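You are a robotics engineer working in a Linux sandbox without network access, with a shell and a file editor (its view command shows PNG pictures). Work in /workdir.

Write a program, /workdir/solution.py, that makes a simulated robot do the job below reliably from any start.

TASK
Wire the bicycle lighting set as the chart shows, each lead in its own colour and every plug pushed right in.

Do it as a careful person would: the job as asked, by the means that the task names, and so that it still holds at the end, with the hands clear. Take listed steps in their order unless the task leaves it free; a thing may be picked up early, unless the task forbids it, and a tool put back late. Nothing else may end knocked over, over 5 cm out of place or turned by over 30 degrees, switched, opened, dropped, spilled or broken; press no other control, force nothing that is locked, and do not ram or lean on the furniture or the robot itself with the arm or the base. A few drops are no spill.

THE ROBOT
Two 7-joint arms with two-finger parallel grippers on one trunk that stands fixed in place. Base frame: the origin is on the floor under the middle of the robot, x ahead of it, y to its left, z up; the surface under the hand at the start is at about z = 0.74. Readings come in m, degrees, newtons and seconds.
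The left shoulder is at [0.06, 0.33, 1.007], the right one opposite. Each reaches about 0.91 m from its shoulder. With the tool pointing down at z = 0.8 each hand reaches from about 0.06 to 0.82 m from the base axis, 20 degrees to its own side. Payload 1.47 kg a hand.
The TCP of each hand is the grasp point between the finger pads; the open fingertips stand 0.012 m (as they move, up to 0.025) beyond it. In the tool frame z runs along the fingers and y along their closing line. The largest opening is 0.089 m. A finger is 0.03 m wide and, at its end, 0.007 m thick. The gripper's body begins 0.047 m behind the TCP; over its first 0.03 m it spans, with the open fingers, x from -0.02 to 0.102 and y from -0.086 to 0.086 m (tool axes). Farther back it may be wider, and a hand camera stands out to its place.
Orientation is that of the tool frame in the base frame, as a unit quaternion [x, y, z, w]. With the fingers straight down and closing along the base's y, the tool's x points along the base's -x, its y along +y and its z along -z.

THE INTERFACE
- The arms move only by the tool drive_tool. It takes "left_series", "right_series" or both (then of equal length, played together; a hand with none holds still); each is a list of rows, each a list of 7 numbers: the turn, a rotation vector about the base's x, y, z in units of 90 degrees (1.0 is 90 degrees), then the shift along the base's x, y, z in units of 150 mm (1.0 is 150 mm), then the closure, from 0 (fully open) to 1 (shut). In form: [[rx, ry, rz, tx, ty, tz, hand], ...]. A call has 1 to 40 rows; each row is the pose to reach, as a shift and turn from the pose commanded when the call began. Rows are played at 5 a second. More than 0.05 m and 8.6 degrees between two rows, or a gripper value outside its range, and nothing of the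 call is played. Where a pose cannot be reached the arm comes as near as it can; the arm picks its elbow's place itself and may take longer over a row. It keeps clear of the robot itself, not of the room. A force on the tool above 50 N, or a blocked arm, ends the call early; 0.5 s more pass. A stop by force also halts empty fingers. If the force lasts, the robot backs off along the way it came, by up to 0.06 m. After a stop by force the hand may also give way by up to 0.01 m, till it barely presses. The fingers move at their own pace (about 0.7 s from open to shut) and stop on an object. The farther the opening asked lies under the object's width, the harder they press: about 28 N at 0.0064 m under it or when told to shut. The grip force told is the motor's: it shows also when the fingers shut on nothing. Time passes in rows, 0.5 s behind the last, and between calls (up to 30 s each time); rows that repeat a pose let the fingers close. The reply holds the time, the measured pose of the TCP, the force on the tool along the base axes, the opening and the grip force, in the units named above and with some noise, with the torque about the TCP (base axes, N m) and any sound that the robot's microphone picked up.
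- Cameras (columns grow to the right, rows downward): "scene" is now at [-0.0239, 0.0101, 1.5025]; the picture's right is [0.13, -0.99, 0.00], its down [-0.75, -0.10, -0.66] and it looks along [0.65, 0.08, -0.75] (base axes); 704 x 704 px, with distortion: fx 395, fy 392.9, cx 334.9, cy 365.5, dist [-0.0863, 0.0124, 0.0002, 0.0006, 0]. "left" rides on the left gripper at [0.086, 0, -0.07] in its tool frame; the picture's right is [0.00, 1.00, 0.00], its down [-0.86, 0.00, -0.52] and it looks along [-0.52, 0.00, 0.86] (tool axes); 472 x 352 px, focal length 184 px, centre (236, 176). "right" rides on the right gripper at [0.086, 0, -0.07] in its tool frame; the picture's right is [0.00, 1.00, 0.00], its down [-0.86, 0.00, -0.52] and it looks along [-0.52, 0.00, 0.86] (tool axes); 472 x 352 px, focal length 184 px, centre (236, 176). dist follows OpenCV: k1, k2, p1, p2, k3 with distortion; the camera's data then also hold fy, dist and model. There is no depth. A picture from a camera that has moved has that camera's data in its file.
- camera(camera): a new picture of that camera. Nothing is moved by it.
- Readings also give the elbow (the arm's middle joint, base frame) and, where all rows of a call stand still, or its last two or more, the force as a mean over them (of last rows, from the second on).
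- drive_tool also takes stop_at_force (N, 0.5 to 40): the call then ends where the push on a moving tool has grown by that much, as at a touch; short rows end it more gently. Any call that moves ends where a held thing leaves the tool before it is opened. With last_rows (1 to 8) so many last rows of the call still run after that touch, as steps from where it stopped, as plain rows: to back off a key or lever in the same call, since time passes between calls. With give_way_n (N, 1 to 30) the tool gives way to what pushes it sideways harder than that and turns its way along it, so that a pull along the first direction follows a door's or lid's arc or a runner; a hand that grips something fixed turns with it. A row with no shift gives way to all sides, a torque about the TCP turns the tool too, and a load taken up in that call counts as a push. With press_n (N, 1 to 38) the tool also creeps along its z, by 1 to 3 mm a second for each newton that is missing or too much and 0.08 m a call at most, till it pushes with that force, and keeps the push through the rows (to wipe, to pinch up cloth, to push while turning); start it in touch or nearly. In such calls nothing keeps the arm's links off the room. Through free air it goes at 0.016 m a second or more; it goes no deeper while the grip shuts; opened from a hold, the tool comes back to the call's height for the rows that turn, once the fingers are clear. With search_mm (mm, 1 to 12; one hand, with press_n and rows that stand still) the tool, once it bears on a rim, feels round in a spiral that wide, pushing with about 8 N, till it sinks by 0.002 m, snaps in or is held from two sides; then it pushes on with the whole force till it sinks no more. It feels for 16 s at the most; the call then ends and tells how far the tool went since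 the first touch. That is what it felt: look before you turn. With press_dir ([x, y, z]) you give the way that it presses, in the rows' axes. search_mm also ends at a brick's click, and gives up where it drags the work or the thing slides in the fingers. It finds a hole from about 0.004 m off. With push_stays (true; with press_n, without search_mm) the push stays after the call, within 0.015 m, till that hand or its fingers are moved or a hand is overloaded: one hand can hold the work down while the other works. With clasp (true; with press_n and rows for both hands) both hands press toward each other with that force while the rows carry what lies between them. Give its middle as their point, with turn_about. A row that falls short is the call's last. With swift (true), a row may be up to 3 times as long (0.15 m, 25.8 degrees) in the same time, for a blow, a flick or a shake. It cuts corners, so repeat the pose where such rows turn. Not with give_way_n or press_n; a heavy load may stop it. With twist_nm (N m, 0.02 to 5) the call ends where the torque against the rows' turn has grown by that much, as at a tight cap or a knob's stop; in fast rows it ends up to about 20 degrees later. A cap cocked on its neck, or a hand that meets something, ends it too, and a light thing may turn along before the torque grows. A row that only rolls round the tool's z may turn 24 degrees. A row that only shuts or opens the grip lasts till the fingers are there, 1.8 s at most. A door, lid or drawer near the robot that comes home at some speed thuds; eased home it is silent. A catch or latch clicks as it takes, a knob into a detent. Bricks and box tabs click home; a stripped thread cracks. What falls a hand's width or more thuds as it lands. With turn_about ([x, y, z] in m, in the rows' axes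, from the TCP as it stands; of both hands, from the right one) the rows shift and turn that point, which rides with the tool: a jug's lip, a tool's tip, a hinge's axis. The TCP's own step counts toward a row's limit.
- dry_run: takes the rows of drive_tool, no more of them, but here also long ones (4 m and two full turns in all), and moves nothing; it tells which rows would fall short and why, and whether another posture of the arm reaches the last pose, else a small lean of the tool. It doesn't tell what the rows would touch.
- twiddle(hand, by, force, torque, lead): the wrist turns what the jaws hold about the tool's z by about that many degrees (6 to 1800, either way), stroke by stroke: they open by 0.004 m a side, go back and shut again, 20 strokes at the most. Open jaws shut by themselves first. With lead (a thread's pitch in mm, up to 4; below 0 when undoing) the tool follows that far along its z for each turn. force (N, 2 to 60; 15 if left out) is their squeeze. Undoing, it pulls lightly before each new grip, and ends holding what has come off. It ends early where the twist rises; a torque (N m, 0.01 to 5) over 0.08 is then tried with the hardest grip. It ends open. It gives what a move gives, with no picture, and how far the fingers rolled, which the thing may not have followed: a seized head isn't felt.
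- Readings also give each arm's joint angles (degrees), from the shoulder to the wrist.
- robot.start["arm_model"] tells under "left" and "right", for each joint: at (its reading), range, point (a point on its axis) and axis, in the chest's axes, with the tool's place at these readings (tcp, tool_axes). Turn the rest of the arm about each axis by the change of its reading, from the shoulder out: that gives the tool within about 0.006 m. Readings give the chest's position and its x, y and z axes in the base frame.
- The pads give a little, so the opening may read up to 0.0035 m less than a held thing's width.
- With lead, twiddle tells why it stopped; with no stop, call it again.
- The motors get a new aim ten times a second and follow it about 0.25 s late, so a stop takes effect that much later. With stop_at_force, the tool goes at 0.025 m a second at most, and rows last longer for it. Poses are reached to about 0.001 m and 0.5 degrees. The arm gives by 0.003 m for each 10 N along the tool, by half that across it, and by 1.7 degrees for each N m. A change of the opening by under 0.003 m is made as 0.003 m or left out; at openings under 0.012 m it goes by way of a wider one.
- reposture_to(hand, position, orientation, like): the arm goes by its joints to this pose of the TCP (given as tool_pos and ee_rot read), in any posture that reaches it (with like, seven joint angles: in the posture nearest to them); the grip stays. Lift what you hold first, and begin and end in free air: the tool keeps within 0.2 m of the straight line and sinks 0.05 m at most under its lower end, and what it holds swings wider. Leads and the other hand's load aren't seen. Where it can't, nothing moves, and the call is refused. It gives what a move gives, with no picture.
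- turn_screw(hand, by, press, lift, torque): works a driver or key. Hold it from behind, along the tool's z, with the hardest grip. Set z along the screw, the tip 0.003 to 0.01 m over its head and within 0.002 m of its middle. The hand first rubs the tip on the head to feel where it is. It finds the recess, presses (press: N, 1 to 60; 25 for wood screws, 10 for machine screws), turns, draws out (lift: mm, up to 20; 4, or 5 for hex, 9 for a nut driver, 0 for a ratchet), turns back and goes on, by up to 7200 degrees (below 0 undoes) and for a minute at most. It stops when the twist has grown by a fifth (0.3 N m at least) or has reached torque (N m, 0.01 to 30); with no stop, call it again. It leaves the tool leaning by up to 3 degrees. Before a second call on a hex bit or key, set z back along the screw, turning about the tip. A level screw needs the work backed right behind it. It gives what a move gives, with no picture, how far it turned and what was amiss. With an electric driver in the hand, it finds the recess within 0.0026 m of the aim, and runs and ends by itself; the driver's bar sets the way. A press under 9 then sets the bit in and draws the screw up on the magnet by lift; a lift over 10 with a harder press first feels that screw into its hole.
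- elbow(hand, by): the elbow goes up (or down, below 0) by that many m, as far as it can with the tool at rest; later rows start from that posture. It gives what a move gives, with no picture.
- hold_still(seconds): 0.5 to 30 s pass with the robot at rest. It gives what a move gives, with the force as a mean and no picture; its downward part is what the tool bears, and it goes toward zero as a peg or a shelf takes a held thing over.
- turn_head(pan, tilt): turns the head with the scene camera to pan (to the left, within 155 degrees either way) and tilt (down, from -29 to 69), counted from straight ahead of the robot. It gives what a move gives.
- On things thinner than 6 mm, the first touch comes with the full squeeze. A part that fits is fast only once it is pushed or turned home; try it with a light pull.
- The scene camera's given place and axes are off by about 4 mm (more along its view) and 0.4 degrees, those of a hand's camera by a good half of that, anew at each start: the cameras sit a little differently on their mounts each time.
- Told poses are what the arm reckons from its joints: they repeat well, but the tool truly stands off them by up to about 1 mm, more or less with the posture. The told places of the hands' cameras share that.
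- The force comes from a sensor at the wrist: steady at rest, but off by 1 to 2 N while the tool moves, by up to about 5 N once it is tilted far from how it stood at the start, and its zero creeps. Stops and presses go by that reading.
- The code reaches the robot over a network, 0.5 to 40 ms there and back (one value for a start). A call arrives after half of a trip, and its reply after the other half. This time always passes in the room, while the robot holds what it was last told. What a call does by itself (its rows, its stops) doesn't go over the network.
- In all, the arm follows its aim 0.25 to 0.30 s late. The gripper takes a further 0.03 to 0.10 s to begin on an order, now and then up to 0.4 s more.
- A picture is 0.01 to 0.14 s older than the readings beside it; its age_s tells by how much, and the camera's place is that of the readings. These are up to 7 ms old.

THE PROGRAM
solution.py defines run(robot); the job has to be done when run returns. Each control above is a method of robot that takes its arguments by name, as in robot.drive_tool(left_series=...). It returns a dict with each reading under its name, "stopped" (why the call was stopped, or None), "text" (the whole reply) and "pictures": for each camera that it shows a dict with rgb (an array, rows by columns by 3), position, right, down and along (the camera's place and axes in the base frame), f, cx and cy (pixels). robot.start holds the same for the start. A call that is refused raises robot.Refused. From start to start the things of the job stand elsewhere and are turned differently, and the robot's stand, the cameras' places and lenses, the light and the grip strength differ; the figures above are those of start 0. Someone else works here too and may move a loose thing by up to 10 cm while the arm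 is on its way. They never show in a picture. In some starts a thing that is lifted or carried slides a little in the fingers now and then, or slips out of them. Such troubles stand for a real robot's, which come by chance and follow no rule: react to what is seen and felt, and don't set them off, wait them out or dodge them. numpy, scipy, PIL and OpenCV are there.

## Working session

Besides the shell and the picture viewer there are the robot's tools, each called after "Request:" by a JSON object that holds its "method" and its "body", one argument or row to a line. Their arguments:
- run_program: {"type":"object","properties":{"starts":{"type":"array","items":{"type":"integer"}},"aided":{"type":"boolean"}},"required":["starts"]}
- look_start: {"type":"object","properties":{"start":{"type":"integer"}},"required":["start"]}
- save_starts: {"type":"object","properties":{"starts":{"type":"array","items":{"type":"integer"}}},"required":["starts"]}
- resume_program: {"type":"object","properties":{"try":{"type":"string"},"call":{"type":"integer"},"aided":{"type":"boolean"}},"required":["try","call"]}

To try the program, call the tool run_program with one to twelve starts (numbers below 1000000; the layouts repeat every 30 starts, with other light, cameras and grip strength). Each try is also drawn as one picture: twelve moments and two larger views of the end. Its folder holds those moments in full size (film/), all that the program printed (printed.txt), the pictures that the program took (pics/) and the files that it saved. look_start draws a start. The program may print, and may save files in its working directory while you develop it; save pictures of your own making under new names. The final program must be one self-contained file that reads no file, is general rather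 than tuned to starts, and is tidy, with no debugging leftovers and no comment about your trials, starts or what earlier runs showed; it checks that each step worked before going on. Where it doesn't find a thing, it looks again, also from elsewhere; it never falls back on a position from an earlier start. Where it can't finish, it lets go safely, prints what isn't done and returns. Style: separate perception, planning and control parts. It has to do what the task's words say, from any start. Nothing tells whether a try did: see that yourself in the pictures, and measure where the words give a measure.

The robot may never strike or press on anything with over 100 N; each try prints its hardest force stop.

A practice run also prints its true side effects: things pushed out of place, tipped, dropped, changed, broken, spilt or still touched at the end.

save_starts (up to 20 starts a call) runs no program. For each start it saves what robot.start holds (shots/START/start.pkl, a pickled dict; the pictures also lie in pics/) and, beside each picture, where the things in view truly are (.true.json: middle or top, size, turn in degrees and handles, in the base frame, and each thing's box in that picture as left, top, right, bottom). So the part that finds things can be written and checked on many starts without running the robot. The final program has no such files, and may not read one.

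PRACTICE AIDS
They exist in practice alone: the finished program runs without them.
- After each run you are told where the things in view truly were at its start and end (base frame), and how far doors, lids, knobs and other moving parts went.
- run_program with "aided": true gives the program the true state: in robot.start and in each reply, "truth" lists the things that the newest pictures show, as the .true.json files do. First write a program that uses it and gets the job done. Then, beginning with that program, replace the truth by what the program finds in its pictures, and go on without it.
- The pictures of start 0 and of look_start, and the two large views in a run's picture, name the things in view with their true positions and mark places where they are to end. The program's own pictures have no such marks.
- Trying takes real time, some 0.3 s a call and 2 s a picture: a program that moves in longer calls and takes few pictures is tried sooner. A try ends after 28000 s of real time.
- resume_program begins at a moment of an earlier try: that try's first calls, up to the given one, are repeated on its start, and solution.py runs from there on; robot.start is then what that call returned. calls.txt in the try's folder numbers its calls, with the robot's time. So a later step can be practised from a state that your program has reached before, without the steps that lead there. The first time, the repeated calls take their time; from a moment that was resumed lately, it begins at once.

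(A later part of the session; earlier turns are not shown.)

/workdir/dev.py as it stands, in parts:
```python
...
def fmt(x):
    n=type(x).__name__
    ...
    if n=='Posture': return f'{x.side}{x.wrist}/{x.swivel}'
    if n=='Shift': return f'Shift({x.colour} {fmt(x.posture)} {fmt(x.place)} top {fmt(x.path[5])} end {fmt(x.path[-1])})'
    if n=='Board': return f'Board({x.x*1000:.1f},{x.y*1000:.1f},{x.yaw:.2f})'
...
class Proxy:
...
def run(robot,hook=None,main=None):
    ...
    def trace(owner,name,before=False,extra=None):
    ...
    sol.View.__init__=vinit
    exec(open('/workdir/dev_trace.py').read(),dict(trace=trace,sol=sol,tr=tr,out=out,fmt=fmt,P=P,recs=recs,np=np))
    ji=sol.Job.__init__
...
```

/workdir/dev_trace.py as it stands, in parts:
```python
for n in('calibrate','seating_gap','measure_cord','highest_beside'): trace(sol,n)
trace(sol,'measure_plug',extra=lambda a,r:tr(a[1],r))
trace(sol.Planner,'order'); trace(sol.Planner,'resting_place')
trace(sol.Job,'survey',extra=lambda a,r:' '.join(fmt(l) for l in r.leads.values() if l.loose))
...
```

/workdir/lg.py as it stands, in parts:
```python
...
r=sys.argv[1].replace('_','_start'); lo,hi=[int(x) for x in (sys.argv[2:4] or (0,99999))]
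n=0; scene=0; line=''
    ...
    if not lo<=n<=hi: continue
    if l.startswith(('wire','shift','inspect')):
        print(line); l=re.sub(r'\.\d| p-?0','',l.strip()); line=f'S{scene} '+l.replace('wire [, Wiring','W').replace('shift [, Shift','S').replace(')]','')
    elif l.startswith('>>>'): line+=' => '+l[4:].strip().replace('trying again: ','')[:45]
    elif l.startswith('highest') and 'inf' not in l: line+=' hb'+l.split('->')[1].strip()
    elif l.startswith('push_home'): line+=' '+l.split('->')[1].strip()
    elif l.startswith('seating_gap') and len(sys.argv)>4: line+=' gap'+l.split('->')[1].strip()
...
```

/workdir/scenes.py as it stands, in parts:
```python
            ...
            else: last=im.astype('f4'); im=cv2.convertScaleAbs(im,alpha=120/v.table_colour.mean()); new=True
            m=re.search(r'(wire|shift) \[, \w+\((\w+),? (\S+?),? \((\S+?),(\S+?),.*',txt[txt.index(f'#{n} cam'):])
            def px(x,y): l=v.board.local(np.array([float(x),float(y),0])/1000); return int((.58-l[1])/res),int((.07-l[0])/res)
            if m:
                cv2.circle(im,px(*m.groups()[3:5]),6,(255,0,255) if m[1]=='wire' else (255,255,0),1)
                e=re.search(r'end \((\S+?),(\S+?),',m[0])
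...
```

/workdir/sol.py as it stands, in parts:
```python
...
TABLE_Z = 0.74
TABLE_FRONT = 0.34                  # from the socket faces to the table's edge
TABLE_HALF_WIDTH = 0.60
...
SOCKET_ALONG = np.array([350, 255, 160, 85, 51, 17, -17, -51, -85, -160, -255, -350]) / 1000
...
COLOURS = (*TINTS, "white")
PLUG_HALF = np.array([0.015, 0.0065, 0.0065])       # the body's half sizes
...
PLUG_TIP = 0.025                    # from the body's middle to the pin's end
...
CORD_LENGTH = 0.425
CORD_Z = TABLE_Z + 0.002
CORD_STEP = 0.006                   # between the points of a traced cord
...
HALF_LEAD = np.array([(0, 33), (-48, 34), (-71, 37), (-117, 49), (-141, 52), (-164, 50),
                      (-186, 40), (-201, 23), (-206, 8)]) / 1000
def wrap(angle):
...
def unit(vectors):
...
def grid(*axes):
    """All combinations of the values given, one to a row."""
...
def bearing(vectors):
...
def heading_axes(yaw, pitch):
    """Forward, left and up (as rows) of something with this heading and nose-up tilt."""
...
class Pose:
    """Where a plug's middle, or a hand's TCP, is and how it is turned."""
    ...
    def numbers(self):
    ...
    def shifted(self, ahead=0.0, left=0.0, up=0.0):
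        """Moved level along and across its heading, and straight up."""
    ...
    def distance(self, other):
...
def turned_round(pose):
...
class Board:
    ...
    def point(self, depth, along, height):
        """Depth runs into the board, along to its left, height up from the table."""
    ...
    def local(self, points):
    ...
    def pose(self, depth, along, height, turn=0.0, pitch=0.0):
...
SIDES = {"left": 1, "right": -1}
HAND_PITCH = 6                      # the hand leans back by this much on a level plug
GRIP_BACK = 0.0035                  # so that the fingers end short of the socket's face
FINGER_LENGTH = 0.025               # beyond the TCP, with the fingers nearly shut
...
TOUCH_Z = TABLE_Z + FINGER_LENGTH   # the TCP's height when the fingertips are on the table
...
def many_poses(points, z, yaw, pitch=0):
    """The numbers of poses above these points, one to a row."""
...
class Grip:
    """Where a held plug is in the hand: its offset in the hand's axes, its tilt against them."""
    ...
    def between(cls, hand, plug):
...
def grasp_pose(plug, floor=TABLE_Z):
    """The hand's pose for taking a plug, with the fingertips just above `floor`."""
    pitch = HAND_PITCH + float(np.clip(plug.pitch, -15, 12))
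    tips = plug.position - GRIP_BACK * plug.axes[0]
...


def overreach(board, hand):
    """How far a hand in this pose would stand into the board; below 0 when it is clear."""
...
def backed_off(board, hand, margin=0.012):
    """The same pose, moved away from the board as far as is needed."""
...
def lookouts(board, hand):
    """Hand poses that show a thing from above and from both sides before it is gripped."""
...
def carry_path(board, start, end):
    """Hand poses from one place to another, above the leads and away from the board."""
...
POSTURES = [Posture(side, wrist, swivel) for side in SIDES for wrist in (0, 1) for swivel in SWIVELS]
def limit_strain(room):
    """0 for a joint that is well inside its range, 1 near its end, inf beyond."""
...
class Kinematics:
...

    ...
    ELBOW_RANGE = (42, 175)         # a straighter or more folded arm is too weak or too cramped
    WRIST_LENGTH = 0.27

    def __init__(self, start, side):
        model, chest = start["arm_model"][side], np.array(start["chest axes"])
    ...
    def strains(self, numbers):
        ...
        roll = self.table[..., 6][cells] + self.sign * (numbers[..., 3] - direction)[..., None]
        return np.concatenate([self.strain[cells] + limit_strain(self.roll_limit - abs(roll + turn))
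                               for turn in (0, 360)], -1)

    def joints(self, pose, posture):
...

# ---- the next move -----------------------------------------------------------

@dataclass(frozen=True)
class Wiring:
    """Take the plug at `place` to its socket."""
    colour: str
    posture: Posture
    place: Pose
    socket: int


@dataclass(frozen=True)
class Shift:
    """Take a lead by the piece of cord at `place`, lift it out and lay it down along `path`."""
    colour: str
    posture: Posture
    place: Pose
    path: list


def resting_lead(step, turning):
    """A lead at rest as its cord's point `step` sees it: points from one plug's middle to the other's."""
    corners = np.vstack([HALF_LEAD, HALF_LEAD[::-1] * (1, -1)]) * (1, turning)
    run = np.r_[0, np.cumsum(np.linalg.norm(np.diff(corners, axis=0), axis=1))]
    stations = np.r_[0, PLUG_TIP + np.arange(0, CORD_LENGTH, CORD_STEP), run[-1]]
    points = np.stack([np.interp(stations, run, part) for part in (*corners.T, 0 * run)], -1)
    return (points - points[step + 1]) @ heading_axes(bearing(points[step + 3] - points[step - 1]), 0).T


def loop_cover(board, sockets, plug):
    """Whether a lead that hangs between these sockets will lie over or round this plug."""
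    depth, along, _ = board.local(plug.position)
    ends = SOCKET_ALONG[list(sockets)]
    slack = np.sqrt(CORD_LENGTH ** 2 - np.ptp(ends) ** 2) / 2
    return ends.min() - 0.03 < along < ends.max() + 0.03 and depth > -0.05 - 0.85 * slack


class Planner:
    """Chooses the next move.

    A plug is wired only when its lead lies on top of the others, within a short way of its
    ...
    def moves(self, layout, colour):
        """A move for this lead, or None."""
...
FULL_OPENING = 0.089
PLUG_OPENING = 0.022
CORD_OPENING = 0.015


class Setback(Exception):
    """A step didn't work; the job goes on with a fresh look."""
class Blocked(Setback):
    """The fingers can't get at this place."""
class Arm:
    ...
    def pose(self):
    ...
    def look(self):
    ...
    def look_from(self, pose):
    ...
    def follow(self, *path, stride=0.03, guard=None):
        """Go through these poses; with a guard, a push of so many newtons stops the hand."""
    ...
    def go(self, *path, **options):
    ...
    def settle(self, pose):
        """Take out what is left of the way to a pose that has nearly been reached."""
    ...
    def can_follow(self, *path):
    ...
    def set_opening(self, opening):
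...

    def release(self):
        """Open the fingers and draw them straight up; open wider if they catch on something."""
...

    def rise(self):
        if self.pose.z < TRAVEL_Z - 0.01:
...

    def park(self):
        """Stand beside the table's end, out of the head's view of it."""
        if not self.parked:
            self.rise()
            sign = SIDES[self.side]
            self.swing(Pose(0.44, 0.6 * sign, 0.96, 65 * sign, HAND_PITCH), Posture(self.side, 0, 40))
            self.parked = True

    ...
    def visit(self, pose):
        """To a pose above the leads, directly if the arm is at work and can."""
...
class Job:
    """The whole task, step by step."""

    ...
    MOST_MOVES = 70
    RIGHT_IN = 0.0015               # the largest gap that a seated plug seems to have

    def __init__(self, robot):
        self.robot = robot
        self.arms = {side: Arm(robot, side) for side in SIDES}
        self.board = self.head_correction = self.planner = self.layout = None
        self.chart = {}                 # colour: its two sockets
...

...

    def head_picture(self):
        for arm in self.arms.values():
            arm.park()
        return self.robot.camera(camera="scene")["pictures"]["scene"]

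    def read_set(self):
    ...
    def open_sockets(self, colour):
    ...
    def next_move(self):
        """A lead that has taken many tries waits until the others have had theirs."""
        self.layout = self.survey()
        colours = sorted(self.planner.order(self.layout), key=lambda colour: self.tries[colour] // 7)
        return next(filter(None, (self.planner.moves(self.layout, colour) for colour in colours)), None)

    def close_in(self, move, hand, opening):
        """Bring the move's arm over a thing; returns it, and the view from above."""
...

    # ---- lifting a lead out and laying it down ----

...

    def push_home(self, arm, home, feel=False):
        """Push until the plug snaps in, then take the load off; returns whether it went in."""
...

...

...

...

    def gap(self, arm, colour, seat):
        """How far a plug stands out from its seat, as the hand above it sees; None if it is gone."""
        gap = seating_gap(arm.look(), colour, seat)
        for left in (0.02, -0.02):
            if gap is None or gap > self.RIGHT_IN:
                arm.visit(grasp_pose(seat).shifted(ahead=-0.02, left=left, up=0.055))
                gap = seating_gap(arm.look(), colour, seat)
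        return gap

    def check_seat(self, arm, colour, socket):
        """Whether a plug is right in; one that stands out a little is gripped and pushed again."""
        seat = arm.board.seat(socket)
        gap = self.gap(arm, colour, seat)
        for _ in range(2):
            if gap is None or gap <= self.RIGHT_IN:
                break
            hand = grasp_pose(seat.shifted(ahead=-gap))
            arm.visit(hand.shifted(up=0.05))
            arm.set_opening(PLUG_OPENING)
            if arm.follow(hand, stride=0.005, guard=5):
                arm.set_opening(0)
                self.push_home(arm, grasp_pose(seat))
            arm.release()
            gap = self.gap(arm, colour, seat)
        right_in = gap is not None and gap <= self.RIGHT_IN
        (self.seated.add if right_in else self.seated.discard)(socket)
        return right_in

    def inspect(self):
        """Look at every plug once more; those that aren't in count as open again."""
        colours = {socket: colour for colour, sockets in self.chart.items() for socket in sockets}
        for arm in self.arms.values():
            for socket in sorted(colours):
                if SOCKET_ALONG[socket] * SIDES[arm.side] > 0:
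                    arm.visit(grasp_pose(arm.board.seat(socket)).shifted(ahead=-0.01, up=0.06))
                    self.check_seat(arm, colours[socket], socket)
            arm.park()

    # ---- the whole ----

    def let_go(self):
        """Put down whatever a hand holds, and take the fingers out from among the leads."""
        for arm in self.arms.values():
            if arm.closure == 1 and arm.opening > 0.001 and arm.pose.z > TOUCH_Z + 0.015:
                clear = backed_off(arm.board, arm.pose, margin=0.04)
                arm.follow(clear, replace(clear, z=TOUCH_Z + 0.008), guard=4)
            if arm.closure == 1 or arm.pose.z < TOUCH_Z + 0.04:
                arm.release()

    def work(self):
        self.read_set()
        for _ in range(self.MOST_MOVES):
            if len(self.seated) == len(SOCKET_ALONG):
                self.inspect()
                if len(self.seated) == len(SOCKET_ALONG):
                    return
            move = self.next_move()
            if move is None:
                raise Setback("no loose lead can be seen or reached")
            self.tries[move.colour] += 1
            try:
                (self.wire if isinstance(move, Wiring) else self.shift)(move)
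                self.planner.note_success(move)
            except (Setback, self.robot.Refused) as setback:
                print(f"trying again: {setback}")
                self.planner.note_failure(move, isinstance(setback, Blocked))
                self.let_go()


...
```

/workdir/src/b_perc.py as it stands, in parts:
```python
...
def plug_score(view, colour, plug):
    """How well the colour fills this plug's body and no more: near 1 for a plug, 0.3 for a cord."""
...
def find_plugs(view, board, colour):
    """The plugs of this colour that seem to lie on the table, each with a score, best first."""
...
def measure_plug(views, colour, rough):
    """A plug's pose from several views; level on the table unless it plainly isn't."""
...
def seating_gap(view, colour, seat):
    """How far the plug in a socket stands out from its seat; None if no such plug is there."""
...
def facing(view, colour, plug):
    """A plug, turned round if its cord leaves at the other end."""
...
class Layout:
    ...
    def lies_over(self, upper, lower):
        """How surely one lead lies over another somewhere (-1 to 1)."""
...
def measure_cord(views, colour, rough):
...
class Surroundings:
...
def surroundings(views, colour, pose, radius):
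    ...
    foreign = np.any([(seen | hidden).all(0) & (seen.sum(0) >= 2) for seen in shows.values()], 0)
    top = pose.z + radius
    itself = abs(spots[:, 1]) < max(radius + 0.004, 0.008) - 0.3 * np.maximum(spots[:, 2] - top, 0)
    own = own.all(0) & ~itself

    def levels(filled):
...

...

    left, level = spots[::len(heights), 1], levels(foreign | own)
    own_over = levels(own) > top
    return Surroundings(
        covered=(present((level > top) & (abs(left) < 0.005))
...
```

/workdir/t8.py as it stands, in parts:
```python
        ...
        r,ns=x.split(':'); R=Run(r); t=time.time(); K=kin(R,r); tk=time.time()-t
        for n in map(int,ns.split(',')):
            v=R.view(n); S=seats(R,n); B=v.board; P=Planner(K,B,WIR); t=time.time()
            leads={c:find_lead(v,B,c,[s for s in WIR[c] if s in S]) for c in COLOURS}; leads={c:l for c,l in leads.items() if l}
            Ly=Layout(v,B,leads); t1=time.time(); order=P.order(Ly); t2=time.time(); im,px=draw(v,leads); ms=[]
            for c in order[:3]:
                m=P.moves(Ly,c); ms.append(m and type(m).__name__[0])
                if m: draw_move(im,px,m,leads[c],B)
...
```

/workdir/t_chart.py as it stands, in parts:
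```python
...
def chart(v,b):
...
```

View /workdir/v/a.png

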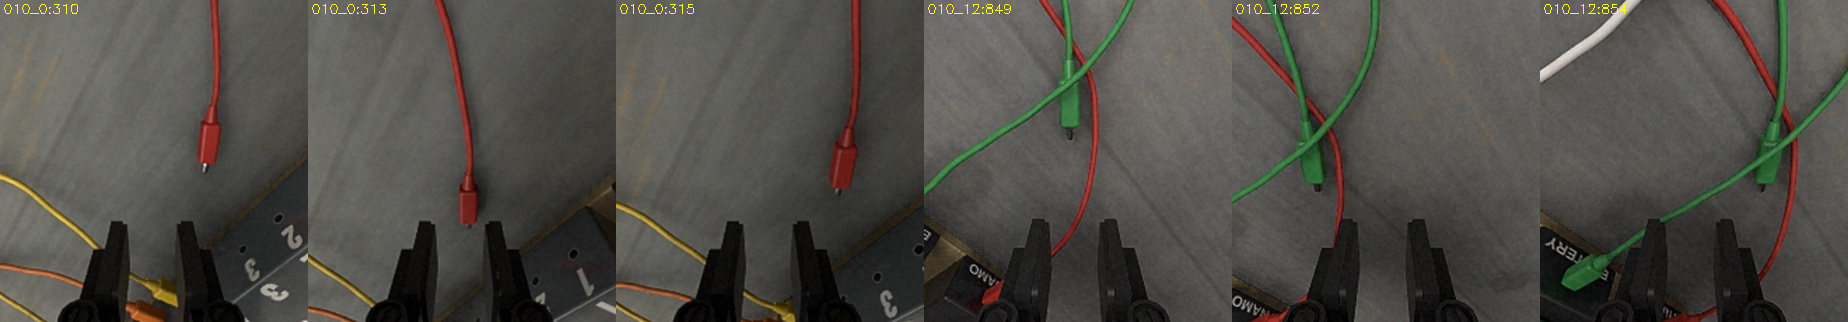

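```bash
cd /workdir && python - <<'E'
s=open('src/b_perc.py').read()
s=s.replace('''    top = pose.z + radius
    itself = abs(spots[:, 1]) < max(radius + 0.004, 0.008) - 0.3 * np.maximum(spots[:, 2] - top, 0)
    own = own.all(0) & ~itself
''','''    own = own.all(0) & (abs(spots[:, 1]) > max(radius + 0.004, 0.008))
''')
s=s.replace('''    left, level = spots[::len(heights), 1], levels(foreign | own)
    own_over = levels(own) > top
''','''    left, level, top = spots[::len(heights), 1], levels(foreign | own), pose.z + radius
    own_over = levels(own) > top - 0.002
''')
open('src/b_perc.py','w').write(s)

s=open('src/c_plan.py').read()
s=s.replace('''    WRIST_LENGTH = 0.27
''','''    WRIST_LENGTH = 0.27
    SHOULDER_ROOM = 0.24            # kept between a hand and the other arm's shoulder
''')
s=s.replace('''        return np.concatenate([self.strain[cells] + limit_strain(self.roll_limit - abs(roll + turn))
                               for turn in (0, 360)], -1)
''','''        cramped = np.linalg.norm(numbers[..., :2] - self.points[0, :2] * (1, -1), axis=-1) < self.SHOULDER_ROOM
        strain = np.where(cramped[..., None], np.inf, self.strain[cells])
        return np.concatenate([strain + limit_strain(self.roll_limit - abs(roll + turn))
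                               for turn in (0, 360)], -1)
''')
a=s.index('# ---- the next move')
s=s[:a]+'''# ---- the next move ---------------------------------------------------------

@dataclass(frozen=True)
class Move:
    colour: str
    posture: Posture
    place: Pose                     # of the plug or the piece of cord that is gripped


@dataclass(frozen=True)
class Wiring(Move):
    """Take a plug to its socket."""
    socket: int


@dataclass(frozen=True)
class Placing(Move):
    """Take a plug and put it down where it lies better for being wired."""
    goal: Pose


@dataclass(frozen=True)
class Shift(Move):
    """Take a lead by its cord, and let go of it at the end of the hand's `path`."""
    path: list


def resting_lead(step, turning):
    """A lead at rest as its cord's point `step` sees it, from one plug's middle to the other's."""
    corners = np.vstack([HALF_LEAD, HALF_LEAD[::-1] * (1, -1)]) * (1, turning)
    run = np.r_[0, np.cumsum(np.linalg.norm(np.diff(corners, axis=0), axis=1))]
    stations = np.r_[0, PLUG_TIP + np.arange(0, CORD_LENGTH, CORD_STEP), run[-1]]
    points = np.stack([np.interp(stations, run, part) for part in (*corners.T, 0 * run)], -1)
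    return (points - points[step + 1]) @ heading_axes(bearing(points[step + 3] - points[step - 1]), 0).T


def loop_cover(board, sockets, plug):
    """Whether a lead that hangs between these sockets will lie over or round this plug."""
    depth, along, _ = board.local(plug.position)
    ends = SOCKET_ALONG[list(sockets)]
    slack = np.sqrt(CORD_LENGTH ** 2 - np.ptp(ends) ** 2) / 2
    return ends.min() - 0.03 < along < ends.max() + 0.03 and depth > -0.05 - 0.85 * slack


def cheapest(options):
    """Of pairs of a cost and a move, the move that costs least; None if none can be done."""
    cost, move = min(options, key=lambda option: option[0], default=(np.inf, None))
    return move if np.isfinite(cost) else None


class Planner:
    """Chooses the next move.

    A lead is begun only when it lies on top of the others and near its sockets, and one posture
    serves both to take a plug and to push it in.  Otherwise it is first lifted by its bend and
    laid down where all this holds.  A lead with one plug in is handled by the other plug; only
    where the fingers can't get at that is it drawn out by the cord.
    """

    LONGEST_DRAG = 0.45             # from a socket to the plug that is left on the table
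    MOST_STRAIN = 2.4

    def __init__(self, kinematics, board, chart):
        self.kinematics, self.board, self.chart = kinematics, board, chart
        self.seats = np.array([board.seat(socket).position for socket in range(len(SOCKET_ALONG))])
        self.pushing = np.max([self.strains(many_poses(self.seats, z, board.yaw, HAND_PITCH))
                               for z in (0.8, 0.87)], 0)
        self.done = []              # the moves that worked
        self.failures = []          # since the last of them: place, and penalty by posture
        self.bad_places = []        # where the fingers couldn't get at a plug

    # ---- what has happened so far ----

    def note_success(self, move):
        self.done.append(move)
        self.failures = []

    def note_failure(self, move, blocked):
        alike = [(other.side, other.wrist) == (move.posture.side, move.posture.wrist) for other in POSTURES]
        self.failures.append((move.place.position, 0.5 + 0.6 * np.array(alike) + 3 * blocked))
        if blocked and not isinstance(move, Shift):
            self.bad_places.append(move.place.position)

    def penalty(self, point):
        return sum(cost for place, cost in self.failures if np.linalg.norm(place - point) < 0.025)

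    def moves_running(self, colour):
        """How many of the latest moves were all with this lead."""
        return len(list(itertools.takewhile(lambda move: move.colour == colour, self.done[::-1])))

    # ---- costs ----

    def strains(self, numbers):
        return np.concatenate([arm.strains(numbers) for arm in self.kinematics.values()], -1)

    def taking(self, points, yaw):
        """The strain of each posture in looking at and gripping things that lie like this."""
        lookout = points + 0.045 * heading_axes(yaw, 0)[..., 0, :]
        return np.maximum(self.strains(many_poses(points, TOUCH_Z, yaw, HAND_PITCH)),
                          self.strains(many_poses(lookout, TOUCH_Z + 0.085, yaw)))

    def gripping(self, plug):
        """The cost of each posture in taking a plug where it lies."""
        clear = overreach(self.board, grasp_pose(plug)) < 0
        return self.taking(plug.position, plug.yaw) + (self.penalty(plug.position) if clear else np.inf)

    def plug_costs(self, layout, colour, points, yaw, socket):
        """How badly plugs in these places would lie for being wired."""
        line = points[:, None] + np.linspace(-0.03, 0.03, 5)[:, None] * heading_axes(yaw, 0)[:, None, 0]
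        costs = 8 * np.clip(1 - layout.room(colour, line).min(1) / 0.04, 0, 1) ** 2
        strain = np.maximum(self.taking(points, wrap(yaw)), self.pushing[socket]).min(1)
        costs += np.where(strain < self.MOST_STRAIN - 0.6, strain, 6)
        costs += 4 * np.linalg.norm(points - self.seats[socket], axis=1)
        costs += abs(wrap(yaw - self.board.yaw)) / 200
        for place in self.bad_places:
            costs += 3 * (np.linalg.norm((points - place)[:, :2], axis=1) < 0.03)
        depth, along, _ = self.board.local(points).T
        nearest = -0.065 - 0.04 * abs(np.sin(np.radians(yaw - self.board.yaw)))
        inside = (depth > 0.035 - TABLE_FRONT) & (depth < nearest) & (abs(along) < TABLE_HALF_WIDTH - 0.06)
        return np.where(inside, costs, np.inf)

    # ---- which lead, and which kind of move ----

    def targets(self, lead):
        """The socket for each end, such that the cord doesn't cross itself."""
        sockets = sorted(self.chart[lead.colour])
        reverse = lead.turning < 0 if lead.sockets[0] is None else lead.sockets[0] != sockets[0]
        return sockets[::-1] if reverse else sockets

    def order(self, layout):
        """The unfinished leads in the order in which the fewest are buried or dragged about."""
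        def harm(first, later):
            lead, other = layout.leads[first], layout.leads[later]
            swept = [*self.board.local(lead.points)[:, 1], *SOCKET_ALONG[list(self.chart[first])]]
            total = (layout.lies_over(later, first) > -0.3) + 9 * (len(other.loose) < len(lead.loose))
            for plug in (other.ends[end] for end in other.loose):
                total += 0.5 * loop_cover(self.board, self.chart[first], plug)
                total += 0.1 * (min(swept) < self.board.local(plug.position)[1] < max(swept))
            return total + 5 * bool(self.moves_running(later))

        colours = [colour for colour, lead in layout.leads.items() if lead.loose]
        harms = {pair: harm(*pair) for pair in itertools.permutations(colours, 2)}
        return min(itertools.permutations(colours),
                   key=lambda order: sum(harms[pair] for pair in itertools.combinations(order, 2)))

    def move(self, layout, colour):
        """The next move for a lead, or None."""
        lead = layout.leads[colour]
        if len(lead.loose) == 1:
            return self.wiring(lead, 1) or self.placing(layout, lead, 1) or self.tug(layout, lead)
        sockets, shifts = self.targets(lead), self.moves_running(colour)
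        drags = [np.linalg.norm(self.seats[sockets[end]] - lead.ends[1 - end].position) for end in (0, 1)]
        first = int(np.argmax(drags))
        wirings = [self.wiring(lead, end) for end in (first, 1 - first)]
        wiring = wirings[0] or (wirings[1] if np.ptp(drags) < 0.05 or shifts else None)
        buried = any(layout.lies_over(other, colour) > (0.7 if shifts else -0.3)
                     for other in layout.leads if other != colour)
        far = max(drags) > self.LONGEST_DRAG + 0.08 * shifts
        if wiring and (shifts >= 2 or not (buried or far or any(lead.hidden))):
            return wiring
        return (self.lift_out(layout, lead) or wirings[0] or wirings[1]
                or self.placing(layout, lead, first) or self.placing(layout, lead, 1 - first))

    # ---- moves by a plug ----

    def wiring(self, lead, end):
        """The best way to wire one of a lead's plugs as it lies, or None."""
        plug, socket = lead.ends[end], self.targets(lead)[end]
        costs = np.maximum(self.gripping(plug), self.pushing[socket] + self.penalty(plug.position))
        if costs.min() < self.MOST_STRAIN:
            return Wiring(lead.colour, POSTURES[costs.argmin()], plug, socket)
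        return None

    def placing(self, layout, lead, end):
        """The best way to put one of a lead's plugs where it can be wired from, or None."""
        plug = lead.ends[end]
        gripping = self.gripping(plug)
        if gripping.min() >= self.MOST_STRAIN:
            return None
        return self.resting(layout, lead.colour, plug, self.targets(lead)[end],
                            np.where(gripping < self.MOST_STRAIN, gripping, np.inf))

    def resting(self, layout, colour, plug, socket, posture_costs):
        """The best Placing for a plug, given what each posture costs; None if there is none."""
        depth, along, turn = grid(np.arange(-0.29, -0.07, 0.015), np.arange(-0.5, 0.5, 0.015),
                                  np.arange(-90, 91, 10)).T
        points, yaw = self.board.point(depth, along, PLUG_HALF[2]), self.board.yaw + turn
        costs = self.plug_costs(layout, colour, points, yaw, socket)
        costs += 2 * np.linalg.norm(points - plug.position, axis=1)
        other = self.seats[sum(self.chart[colour]) - socket]
        costs += 50 * np.maximum(np.linalg.norm(points - other, axis=1) - 0.8 * CORD_LENGTH, 0)
        totals = costs[:, None] + self.taking(points, yaw) + posture_costs
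        row, posture = np.unravel_index(totals.argmin(), totals.shape)
        return cheapest([(totals.min(), Placing(colour, POSTURES[posture], plug, Pose(*points[row], yaw[row])))])

    def putting_back(self, layout, wiring):
        """Where to put down a plug that didn't go in."""
        same = np.where([posture == wiring.posture for posture in POSTURES], 0, np.inf)
        placing = self.resting(layout, wiring.colour, wiring.place, wiring.socket, same)
        return placing.goal if placing else wiring.place

    # ---- moves by the cord ----

    def holds(self, layout, lead, ideal):
        """A few places, near the cord's step `ideal`, to take a lead by: step, pose and cost."""
        cord, holds = lead.cord, []
        for step in range(5, min(len(cord) - 2, int(CORD_LENGTH / CORD_STEP) - 3)):
            place = Pose(*cord[step], bearing(cord[step + 2] - cord[step - 2]))
            rest = np.vstack([lead.points[:step + 1], lead.points[step + 16:]])
            room = min(layout.room(lead.colour, cord[step - 2:step + 3]).min(),
                       np.linalg.norm(rest[:, :2] - cord[step, :2], axis=1).min())
            cost = 8 * max(1 - room / 0.03, 0) ** 2 + abs(step - ideal) * 0.04 * len(lead.loose) ** 2
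            cost += 30 * (place.z - CORD_Z) + np.min(self.penalty(place.position))
            reach = self.taking(place.position, np.array([place.yaw, wrap(place.yaw + 180)]))
            holds.append((cost + reach.min(), step, place, cost))
        chosen = []
        for total, step, place, cost in sorted(holds, key=lambda hold: hold[0]):
            if np.isfinite(total) and all(abs(step - other) >= 6 for other, _, _ in chosen):
                chosen.append((step, place, cost))
        return chosen[:6]

    def shifts(self, colour, place, costs, stations):
        """The best Shift, with its cost, for each of the two ways round that the hand can hold a cord.

        Each cost belongs to a path; the stations hold the paths' points, heights and turns.
        """
        best = np.argsort(costs)[:4000]
        stations = [(np.broadcast_to(points, (len(costs), 3))[best], TOUCH_Z + height, turns[best])
                    for points, height, turns in stations]
        for start in (place, turned_round(place)):
            poses = np.array([many_poses(points, z, start.yaw + turns) for points, z, turns in stations])
            strains = np.maximum(self.strains(poses).max(0), self.taking(start.position, start.yaw))
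            totals = costs[best, None] + strains + self.penalty(place.position)
            row, posture = np.unravel_index(totals.argmin(), totals.shape)
            path = [backed_off(self.board, Pose(*numbers), margin=0.005) for numbers in poses[:, row]]
            if overreach(self.board, start) < -0.005:
                yield totals.min(), Shift(colour, POSTURES[posture], start, path)

    def lift_out(self, layout, lead):
        """The best way to lift a loose lead until its plugs hang, and lay it down again; or None."""
        options = []
        for step, place, cost in self.holds(layout, lead, CORD_LENGTH / CORD_STEP / 2):
            shape = resting_lead(step, lead.turning)
            strands = [shape[step + 1::-1], shape[step + 1:]]
            middle = (shape[0] + shape[-1]) / 2
            length = np.linalg.norm(shape[[0, -1]], axis=1).max() + PLUG_TIP

            depth, along, turn = grid(np.arange(-0.3, -0.07, 0.015), np.arange(-0.52, 0.53, 0.015),
                                      np.arange(-100, 101, 10)).T
            yaw = self.board.yaw + turn - bearing(middle)
            frames, turns = heading_axes(yaw, 0), wrap(yaw - place.yaw)
            hands = self.board.point(depth, along, 0) - middle @ frames
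            costs = np.where(self.board.local(hands)[:, 0] < -0.1, cost + abs(turns) / 400, np.inf)
            for strand, socket in zip(strands, self.targets(lead)):
                costs += self.plug_costs(layout, lead.colour, hands + strand[-1] @ frames,
                                         yaw + bearing(strand[-1] - strand[-3]), socket)
                cord = hands[:, None] + strand[::4] @ frames
                costs += 2 * np.mean(layout.room(lead.colour, cord) < 0.01, 1)
                costs += 60 * np.maximum(-TABLE_FRONT - self.board.local(cord)[..., 0], 0).mean(1)

            inward = max(0.06 - TABLE_FRONT - self.board.local(place.position)[0], 0)
            top = place.position + inward * heading_axes(self.board.yaw, 0)[0]
            touches = hands + (length + 0.01) * unit(middle) @ frames
            stations = [(place.position, 0.03, 0 * turns)]
            stations += [(top + part * (touches - top), length + 0.03, part * turns)
                         for part in np.linspace(0, 1, 5)]
            stations += [(touches + np.sin(angle) * (hands - touches), max(length * np.cos(angle), 0.008), turns)
                         for angle in np.linspace(0, np.pi / 2, 7)]
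            options += self.shifts(lead.colour, place, costs, stations)
        return cheapest(options)

    def tug(self, layout, lead):
        """The best way to draw a half-wired lead's plug out, trailing behind the hand; or None."""
        plug, options = lead.ends[1], []
        for step, place, cost in self.holds(layout, lead, len(lead.cord) - 6):
            steps = np.arange(-0.15, 0.151, 0.015)
            hands = place.position + grid(steps, steps, [0])
            behind, tail = (plug.position - hands) * (1, 1, 0), place.distance(plug)
            turns = wrap(bearing(behind) - bearing(plug.position - place.position))
            costs = cost + 4 * np.linalg.norm(hands - place.position, axis=1) + abs(turns) / 60
            costs += self.plug_costs(layout, lead.colour, hands + tail * unit(behind), bearing(behind),
                                     self.targets(lead)[1])
            costs += 4 * np.clip(1 - layout.room(lead.colour, hands) / 0.03, 0, 1)
            tether = min(step * CORD_STEP, CORD_LENGTH - (len(lead.cord) - step) * CORD_STEP) - 0.07
            tether = max(tether, np.linalg.norm(place.position - lead.cord[0]))
            costs[(np.linalg.norm(hands - lead.cord[0], axis=1) > tether)
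                  | (np.linalg.norm(behind, axis=1) < tail + 0.035)] = np.inf
            stations = [(place.position + part * (hands - place.position), height, part * turns)
                        for part, height in ((0, 0.025), (0.3, 0.04), (0.8, 0.04), (1, 0.008))]
            options += self.shifts(lead.colour, place, costs, stations)
        return cheapest(options)


'''
open('src/c_plan.py','w').write(s)

s=open('src/d_ctrl.py').read()
s=s.replace('''PLUG_OPENING = 0.022
''','''PLUG_OPENING = 0.022
NARROW_OPENING = 0.018              # leaves no room for a cord beside the plug
''')
a=s.index('    def release(self):'); b=s.index('    def rise(self):')
s=s[:a]+'''    def reach_down(self, hand, opening, between=None):
        """Lower the open fingers round a thing; returns how far short of `hand` a touch stopped them.

        If cords pass close above, the fingers go in shut down to the height `between`, and part them.
        """
        if between is not None:
            self.set_opening(0)
        above = hand.shifted(up=0.022) if between is None else replace(hand, z=between + FINGER_LENGTH)
        self.go(above.shifted(up=0.03))
        self.go(above, **({} if between is None else {"stride": 0.005, "guard": 3}))
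        self.set_opening(opening)
        self.follow(hand, stride=0.004, guard=3.5)
        return self.pose.z - hand.z

    def release(self, height=0.06):
        """Open the fingers and draw them straight up; if they catch, open wider and pull a little more."""
        start = self.pose
        self.set_opening(PLUG_OPENING)
        for guard in (4, 4, 6, 10, 15):
            if self.follow(start.shifted(up=height), stride=0.02, guard=guard):
                return
            self.follow(start.shifted(up=0.003), guard=4)
            self.set_opening(0.035)
            height = min(height + 0.05, 0.2)
        raise Setback(f"the {self.side} hand is caught")

'''+s[b:]
open('src/d_ctrl.py','w').write(s)

s=open('src/e_job.py').read()
s=s.replace('''    RIGHT_IN = 0.0015               # the largest gap that a seated plug seems to have
''','''    RIGHT_IN = 0.001                # a plug that seems to stand out more is pushed again
''')
s=s.replace("self.tries[colour] // 7)","self.tries[colour] // 12)").replace("self.planner.moves(","self.planner.move(")
a=s.index('    # ---- lifting a lead out'); b=s.index('    def push_home(')
s=s[:a]+'''    # ---- moving a lead by its cord ----

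    def shift(self, move):
        arm, view = self.close_in(move, move.place, CORD_OPENING)
        sides = lookouts(arm.board, move.place)[1:]
        if not arm.can_follow(*sides, replace(move.place, z=TOUCH_Z), *move.path):
            raise Setback(f"the {arm.side} arm can't carry the {move.colour} lead that way")
        views = [view] + [arm.look_from(pose) for pose in sides]
        cord = measure_cord(views, move.colour, move.place)
        if cord is None:
            raise Setback(f"the {move.colour} cord isn't where it was seen")
        near = surroundings(views, move.colour, cord, CORD_RADIUS)
        if near.covered or near.low and cord.z < CORD_Z + 0.005:
            raise Blocked(f"something lies close to the {move.colour} cord")
        over_table = arm.board.local(cord.position)[0] > -TABLE_FRONT - 0.025
        tips = max(cord.z - (0.003 if near.low else 0.006), TABLE_Z - 0.001 if over_table else 0)
        arm.reach_down(replace(cord, z=tips + FINGER_LENGTH), CORD_OPENING,
                       cord.z + 0.005 if near.high else None)
        arm.set_opening(0)
        if not 0.0012 < arm.opening < 0.0045:
            raise Setback(f"the fingers didn't shut on the {move.colour} cord alone")
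        arm.go(*move.path, guard=3)
        arm.release(0.1)

    # ---- moving a plug ----

    def place(self, move):
        arm, grip = self.pick(move, move.goal)
        self.put_down(arm, grip.hand(move.goal))

    def wire(self, move):
        seat = self.arms[move.posture.side].board.seat(move.socket)
        arm, grip = self.pick(move, seat.shifted(ahead=0.004))
        ready = grip.hand(seat.shifted(ahead=PLUG_HALF[0] - PLUG_TIP - 0.004, up=0.0005))
        try:
            self.carry(arm, ready.shifted(ahead=-0.008))
            arm.follow(ready)
            arm.settle(ready)
            if not self.push_home(arm, grip.hand(seat), feel=move.socket in self.missed):
                self.missed.add(move.socket)
                arm.follow(arm.pose.shifted(ahead=-0.015), stride=0.004, guard=8)
                raise Setback(f"the {move.colour} plug didn't go in")
        except Setback:
            if arm.opening > 0.008:
                self.put_down(arm, grip.hand(self.planner.putting_back(self.layout, move)))
            raise
        arm.release()
        if not self.check_seat(arm, move.colour, move.socket):
            raise Setback(f"the {move.colour} plug didn't stay in")
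        print(f"{move.colour} plug is in")

    def pick(self, move, goal):
        """Measure a plug from close by and grip it for the way to `goal`; returns arm and grip."""
        colour = move.colour
        arm, view = self.close_in(move, grasp_pose(move.place), PLUG_OPENING)
        found = [plug for score, plug in find_plugs(view, arm.board, colour) if score > 0.35]
        rough = min(found, key=move.place.distance, default=None)
        rough = rough and facing(view, colour, rough)
        if not rough or rough.distance(move.place) > 0.05 or abs(wrap(rough.yaw - move.place.yaw)) > 45:
            raise Setback(f"the {colour} plug isn't where it was seen")
        rough = replace(rough, yaw=move.place.yaw + wrap(rough.yaw - move.place.yaw))
        hand = grasp_pose(rough)
        sides = lookouts(arm.board, hand)[1:]
        if not arm.can_follow(*sides, hand, *carry_path(arm.board, hand, grasp_pose(goal))):
            raise Setback(f"the {arm.side} arm can't carry the {colour} plug that way")

        views = [view] + [arm.look_from(pose) for pose in sides]
        plug = measure_plug(views, colour, rough)
        plug = replace(plug, yaw=hand.yaw + wrap(plug.yaw - hand.yaw))
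        if min(plug_score(view, colour, plug) for view in views) < 0.25:
            raise Setback(f"the {colour} plug has moved")
        near = surroundings(views, colour, plug.shifted(ahead=-GRIP_BACK), PLUG_HALF[2])
        crowded = near.high or near.low
        hand = grasp_pose(plug, TABLE_Z + 2 * CORD_RADIUS * crowded)
        if near.covered or not -42 < plug.pitch < 35 or overreach(arm.board, hand) > 0:
            raise Blocked(f"the fingers can't get at the {colour} plug")
        top = plug.z + PLUG_HALF[2] + PLUG_HALF[0] * abs(np.sin(np.radians(plug.pitch)))
        short = arm.reach_down(hand, NARROW_OPENING if crowded else PLUG_OPENING,
                               top + 0.004 if near.high else None)
        if short > 0.002:
            raise Blocked(f"the fingers met something beside the {colour} plug")
        arm.set_opening(0)
        if not 0.011 < arm.opening < 0.0145:
            raise Setback(f"the fingers didn't shut on the {colour} plug alone")
        return arm, Grip.between(arm.pose, plug)

    def carry(self, arm, goal):
        arm.go(*carry_path(arm.board, arm.pose, goal), guard=5)
        if arm.opening < 0.008:
            raise Setback("the plug slipped out of the fingers")

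    def put_down(self, arm, hand):
        self.carry(arm, hand.shifted(up=0.015))
        arm.follow(hand.shifted(up=0.001), stride=0.003, guard=4)
        arm.release()

'''+s[b:]
a=s.index('    def gap(self'); b=s.index('    def inspect(self')
s=s[:a]+'''    def gap(self, arm, colour, seat):
        """How far a plug stands out from its seat, as the hand above it sees; None if it is gone."""
        gap = seating_gap(arm.look(), colour, seat)
        for left in (0.025, -0.025):
            if gap is None:
                arm.visit(grasp_pose(seat).shifted(left=left, up=0.085))
                gap = seating_gap(arm.look(), colour, seat)
        return gap

    def check_seat(self, arm, colour, socket):
        """Whether a plug is right in; one that stands out a little is gripped and pushed again."""
        seat = arm.board.seat(socket)
        gap, allowed = self.gap(arm, colour, seat), self.RIGHT_IN
        for _ in range(2):
            if gap is not None and gap > allowed:
                hand = grasp_pose(seat.shifted(ahead=-gap))
                arm.visit(hand.shifted(up=0.06))
                if arm.reach_down(hand, PLUG_OPENING) < 0.002:
                    arm.set_opening(0)
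                    self.push_home(arm, grasp_pose(seat))
                    allowed = 2 * self.RIGHT_IN
                arm.release()
                gap = self.gap(arm, colour, seat)
        right_in = gap is not None and gap <= allowed
        (self.seated.add if right_in else self.seated.discard)(socket)
        return right_in

'''+s[b:]
a=s.index('    def inspect(self')
s=s[:a]+'''    def inspect(self):
        """Look at every plug once more; those that aren't in count as open again."""
        colours = {socket: colour for colour, sockets in self.chart.items() for socket in sockets}
        for arm in self.arms.values():
            self.park()
            for socket in sorted(colours):
                if SOCKET_ALONG[socket] * SIDES[arm.side] > 0:
                    arm.visit(grasp_pose(arm.board.seat(socket)).shifted(up=0.06))
                    self.check_seat(arm, colours[socket], socket)
        self.park()

    # ---- the whole ----

    def let_go(self):
        """Put down whatever a hand holds, and take the fingers out from among the leads."""
        for arm in self.arms.values():
            holding = arm.closure == 1 and arm.opening > 0.001
            if holding and arm.pose.z > TOUCH_Z + 0.015:
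                clear = backed_off(arm.board, arm.pose, margin=0.04)
                arm.follow(clear, replace(clear, z=TOUCH_Z + 0.008), guard=4)
            if holding or arm.pose.z < TOUCH_Z + 0.04:
                arm.release(0.15)

    def step(self):
        """Make the next move; returns False if there is none."""
        move = self.next_move()
        if move is None:
            return False
        self.tries[move.colour] += 1
        try:
            {Wiring: self.wire, Placing: self.place, Shift: self.shift}[type(move)](move)
        except self.troubles as trouble:
            self.planner.note_failure(move, isinstance(trouble, Blocked))
            raise
        self.planner.note_success(move)
        return True

    def work(self):
        self.read_set()
        for _ in range(self.MOST_MOVES):
            try:
                if len(self.seated) == len(SOCKET_ALONG):
                    self.inspect()
                if len(self.seated) == len(SOCKET_ALONG) or not self.step():
                    return
            except self.troubles as trouble:
                print(f"trying again: {trouble}")
                self.let_go()


def run(robot):
    job = Job(robot)
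    for part in (job.work, job.let_go, job.park):
        try:
            part()
        except job.troubles as trouble:
            print(f"stopped: {trouble}")
    undone = [colour for colour in job.chart if job.open_sockets(colour)] if job.chart else COLOURS
    print(f"not done: {', '.join(undone)}" if undone else "all leads are in")
'''
s=s.replace('''        self.robot = robot
        self.arms''','''        self.robot = robot
        self.troubles = (Setback, robot.Refused)
        self.arms''')
s=s.replace('''    def head_picture(self):
        for arm in self.arms.values():
            arm.park()
        return''','''    def park(self):
        for arm in self.arms.values():
            arm.park()

    def head_picture(self):
        self.park()
        return''')
open('src/e_job.py','w').write(s)
s=open('src/a_head.py').read()
s=s.replace('CORD_Z = TABLE_Z + 0.002','CORD_RADIUS = 0.002\nCORD_Z = TABLE_Z + CORD_RADIUS')
open('src/a_head.py','w').write(s)
s=open('src/c_plan.py').read()
s=s.replace("np.clip(plug.pitch, -15, 12)","np.clip(plug.pitch, -22, 18)")
open('src/c_plan.py','w').write(s)

s=open('dev_trace.py').read()
s=s.replace("'highest_beside'","'surroundings'").replace("trace(sol.Planner,'resting_place')","trace(sol.Planner,'putting_back')").replace("('wire','shift',","('wire','place','shift',")
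s+="trace(sol.Arm,'reach_down')\n"
open('dev_trace.py','w').write(s)
s=open('dev.py').read()
s=s.replace("top {fmt(x.path[5])} ","")
open('dev.py','w').write(s)
s=open('lg.py').read()
s=s.replace("('wire','shift','inspect')","('wire','shift','place','inspect')").replace(".replace('shift [, Shift','S')",".replace('shift [, Shift','S').replace('place [, Placing','P')")
s=s.replace("""    elif l.startswith('highest') and 'inf' not in l: line+=' hb'+l.split('->')[1].strip()
""","""    elif l.startswith('surroundings'): line+=' '+''.join(c for c,v in zip('CHL',re.findall('True|False',l)) if v=='True')
    elif l.startswith('reach_down') and float(l.split('->')[1])>.0015: line+=' short%.1f'%(1e3*float(l.split('->')[1]))
""")
open('lg.py','w').write(s)
s=open('scenes.py').read()
s=s.replace("(wire|shift)","(wire|shift|place)").replace("if m[1]=='wire'","if m[1]!='shift'")
open('scenes.py','w').write(s)
s=open('t8.py').read()
s=s.replace("P.moves(","P.move(").replace('''    else:
        step=''','''    elif hasattr(m,'goal'): cv2.arrowedLine(im,px(m.goal.shifted(ahead=-.02).position),px(m.goal.shifted(ahead=.025).position),c,2)
    elif len(lead.loose)==1: cv2.arrowedLine(im,px(m.place.position),px(m.path[-1].position),(255,255,0),1)
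    else:
        step=''').replace("            Ly=Layout","            if r[-1]=='!' or n<0: pass\n            Ly=Layout")
s=s.replace("for n in map(int,ns.split(',')):\n            v=R.view(n);","for n in ns.split(','):\n            blk=n[-1]=='b'; n=int(n.strip('b')); v=R.view(n);").replace("m=P.move(Ly,c);","m=P.move(Ly,c)\n                if blk and m: P.note_failure(m,True); m=P.move(Ly,c)\n                pass;")
open('t8.py','w').write(s)
E
sh build.sh; python -m pyflakes sol.py 2>/dev/null; python t8.py 010_4:274,465,541,541b,229,421 010_12:165b,484b,551,551b,845b,417,456,720 010_2:33,521,533b,502b
```

```text
010_4 274 ('red', 'green', 'white') ['P', 'S', 'S'] t 2.0 2.2 0.0 4.2
010_4 465 ('red', 'green') ['P', 'P'] t 2.0 2.0 0.0 0.2
010_4 541 ('red',) ['P'] t 2.0 1.8 0.0 0.1
010_4 541 ('red',) ['S'] t 2.0 1.9 0.0 0.2
010_4 229 ('red', 'green', 'white') ['S', 'S', 'W'] t 2.0 2.0 0.0 3.2
010_4 421 ('red', 'green') ['P', 'S'] t 2.0 1.7 0.0 1.7
010_12 165 ('orange', 'blue', 'green', 'white') ['S', 'S', 'S'] t 1.2 2.1 0.0 5.9
010_12 484 ('orange', 'green', 'blue') ['S', 'S', 'S'] t 1.2 1.8 0.0 3.2
010_12 551 ('orange', 'green', 'blue') ['P', 'W', 'W'] t 1.2 1.8 0.0 0.1
010_12 551 ('orange', 'green', 'blue') ['S', 'S', 'S'] t 1.2 1.8 0.0 1.7
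010_12 845 ('green',) ['S'] t 1.2 1.2 0.0 0.1
010_12 417 ('orange', 'blue', 'green') ['P', 'W', 'S'] t 1.2 1.7 0.0 1.5
010_12 456 ('orange', 'blue', 'green') ['P', 'W', 'S'] t 1.2 2.2 0.0 1.6
010_12 720 ('blue', 'green') ['W', 'W'] t 1.2 1.6 0.0 0.0
010_2 33 ('yellow', 'orange', 'blue', 'red', 'green', 'white') ['S', 'S', 'S'] t 1.7 3.4 0.0 4.9
010_2 521 ('yellow',) ['W'] t 1.7 1.4 0.0 0.0
010_2 533 ('yellow',) ['S'] t 1.7 1.3 0.0 0.1
010_2 502 ('yellow',) ['S'] t 1.7 1.5 0.0 0.1
```

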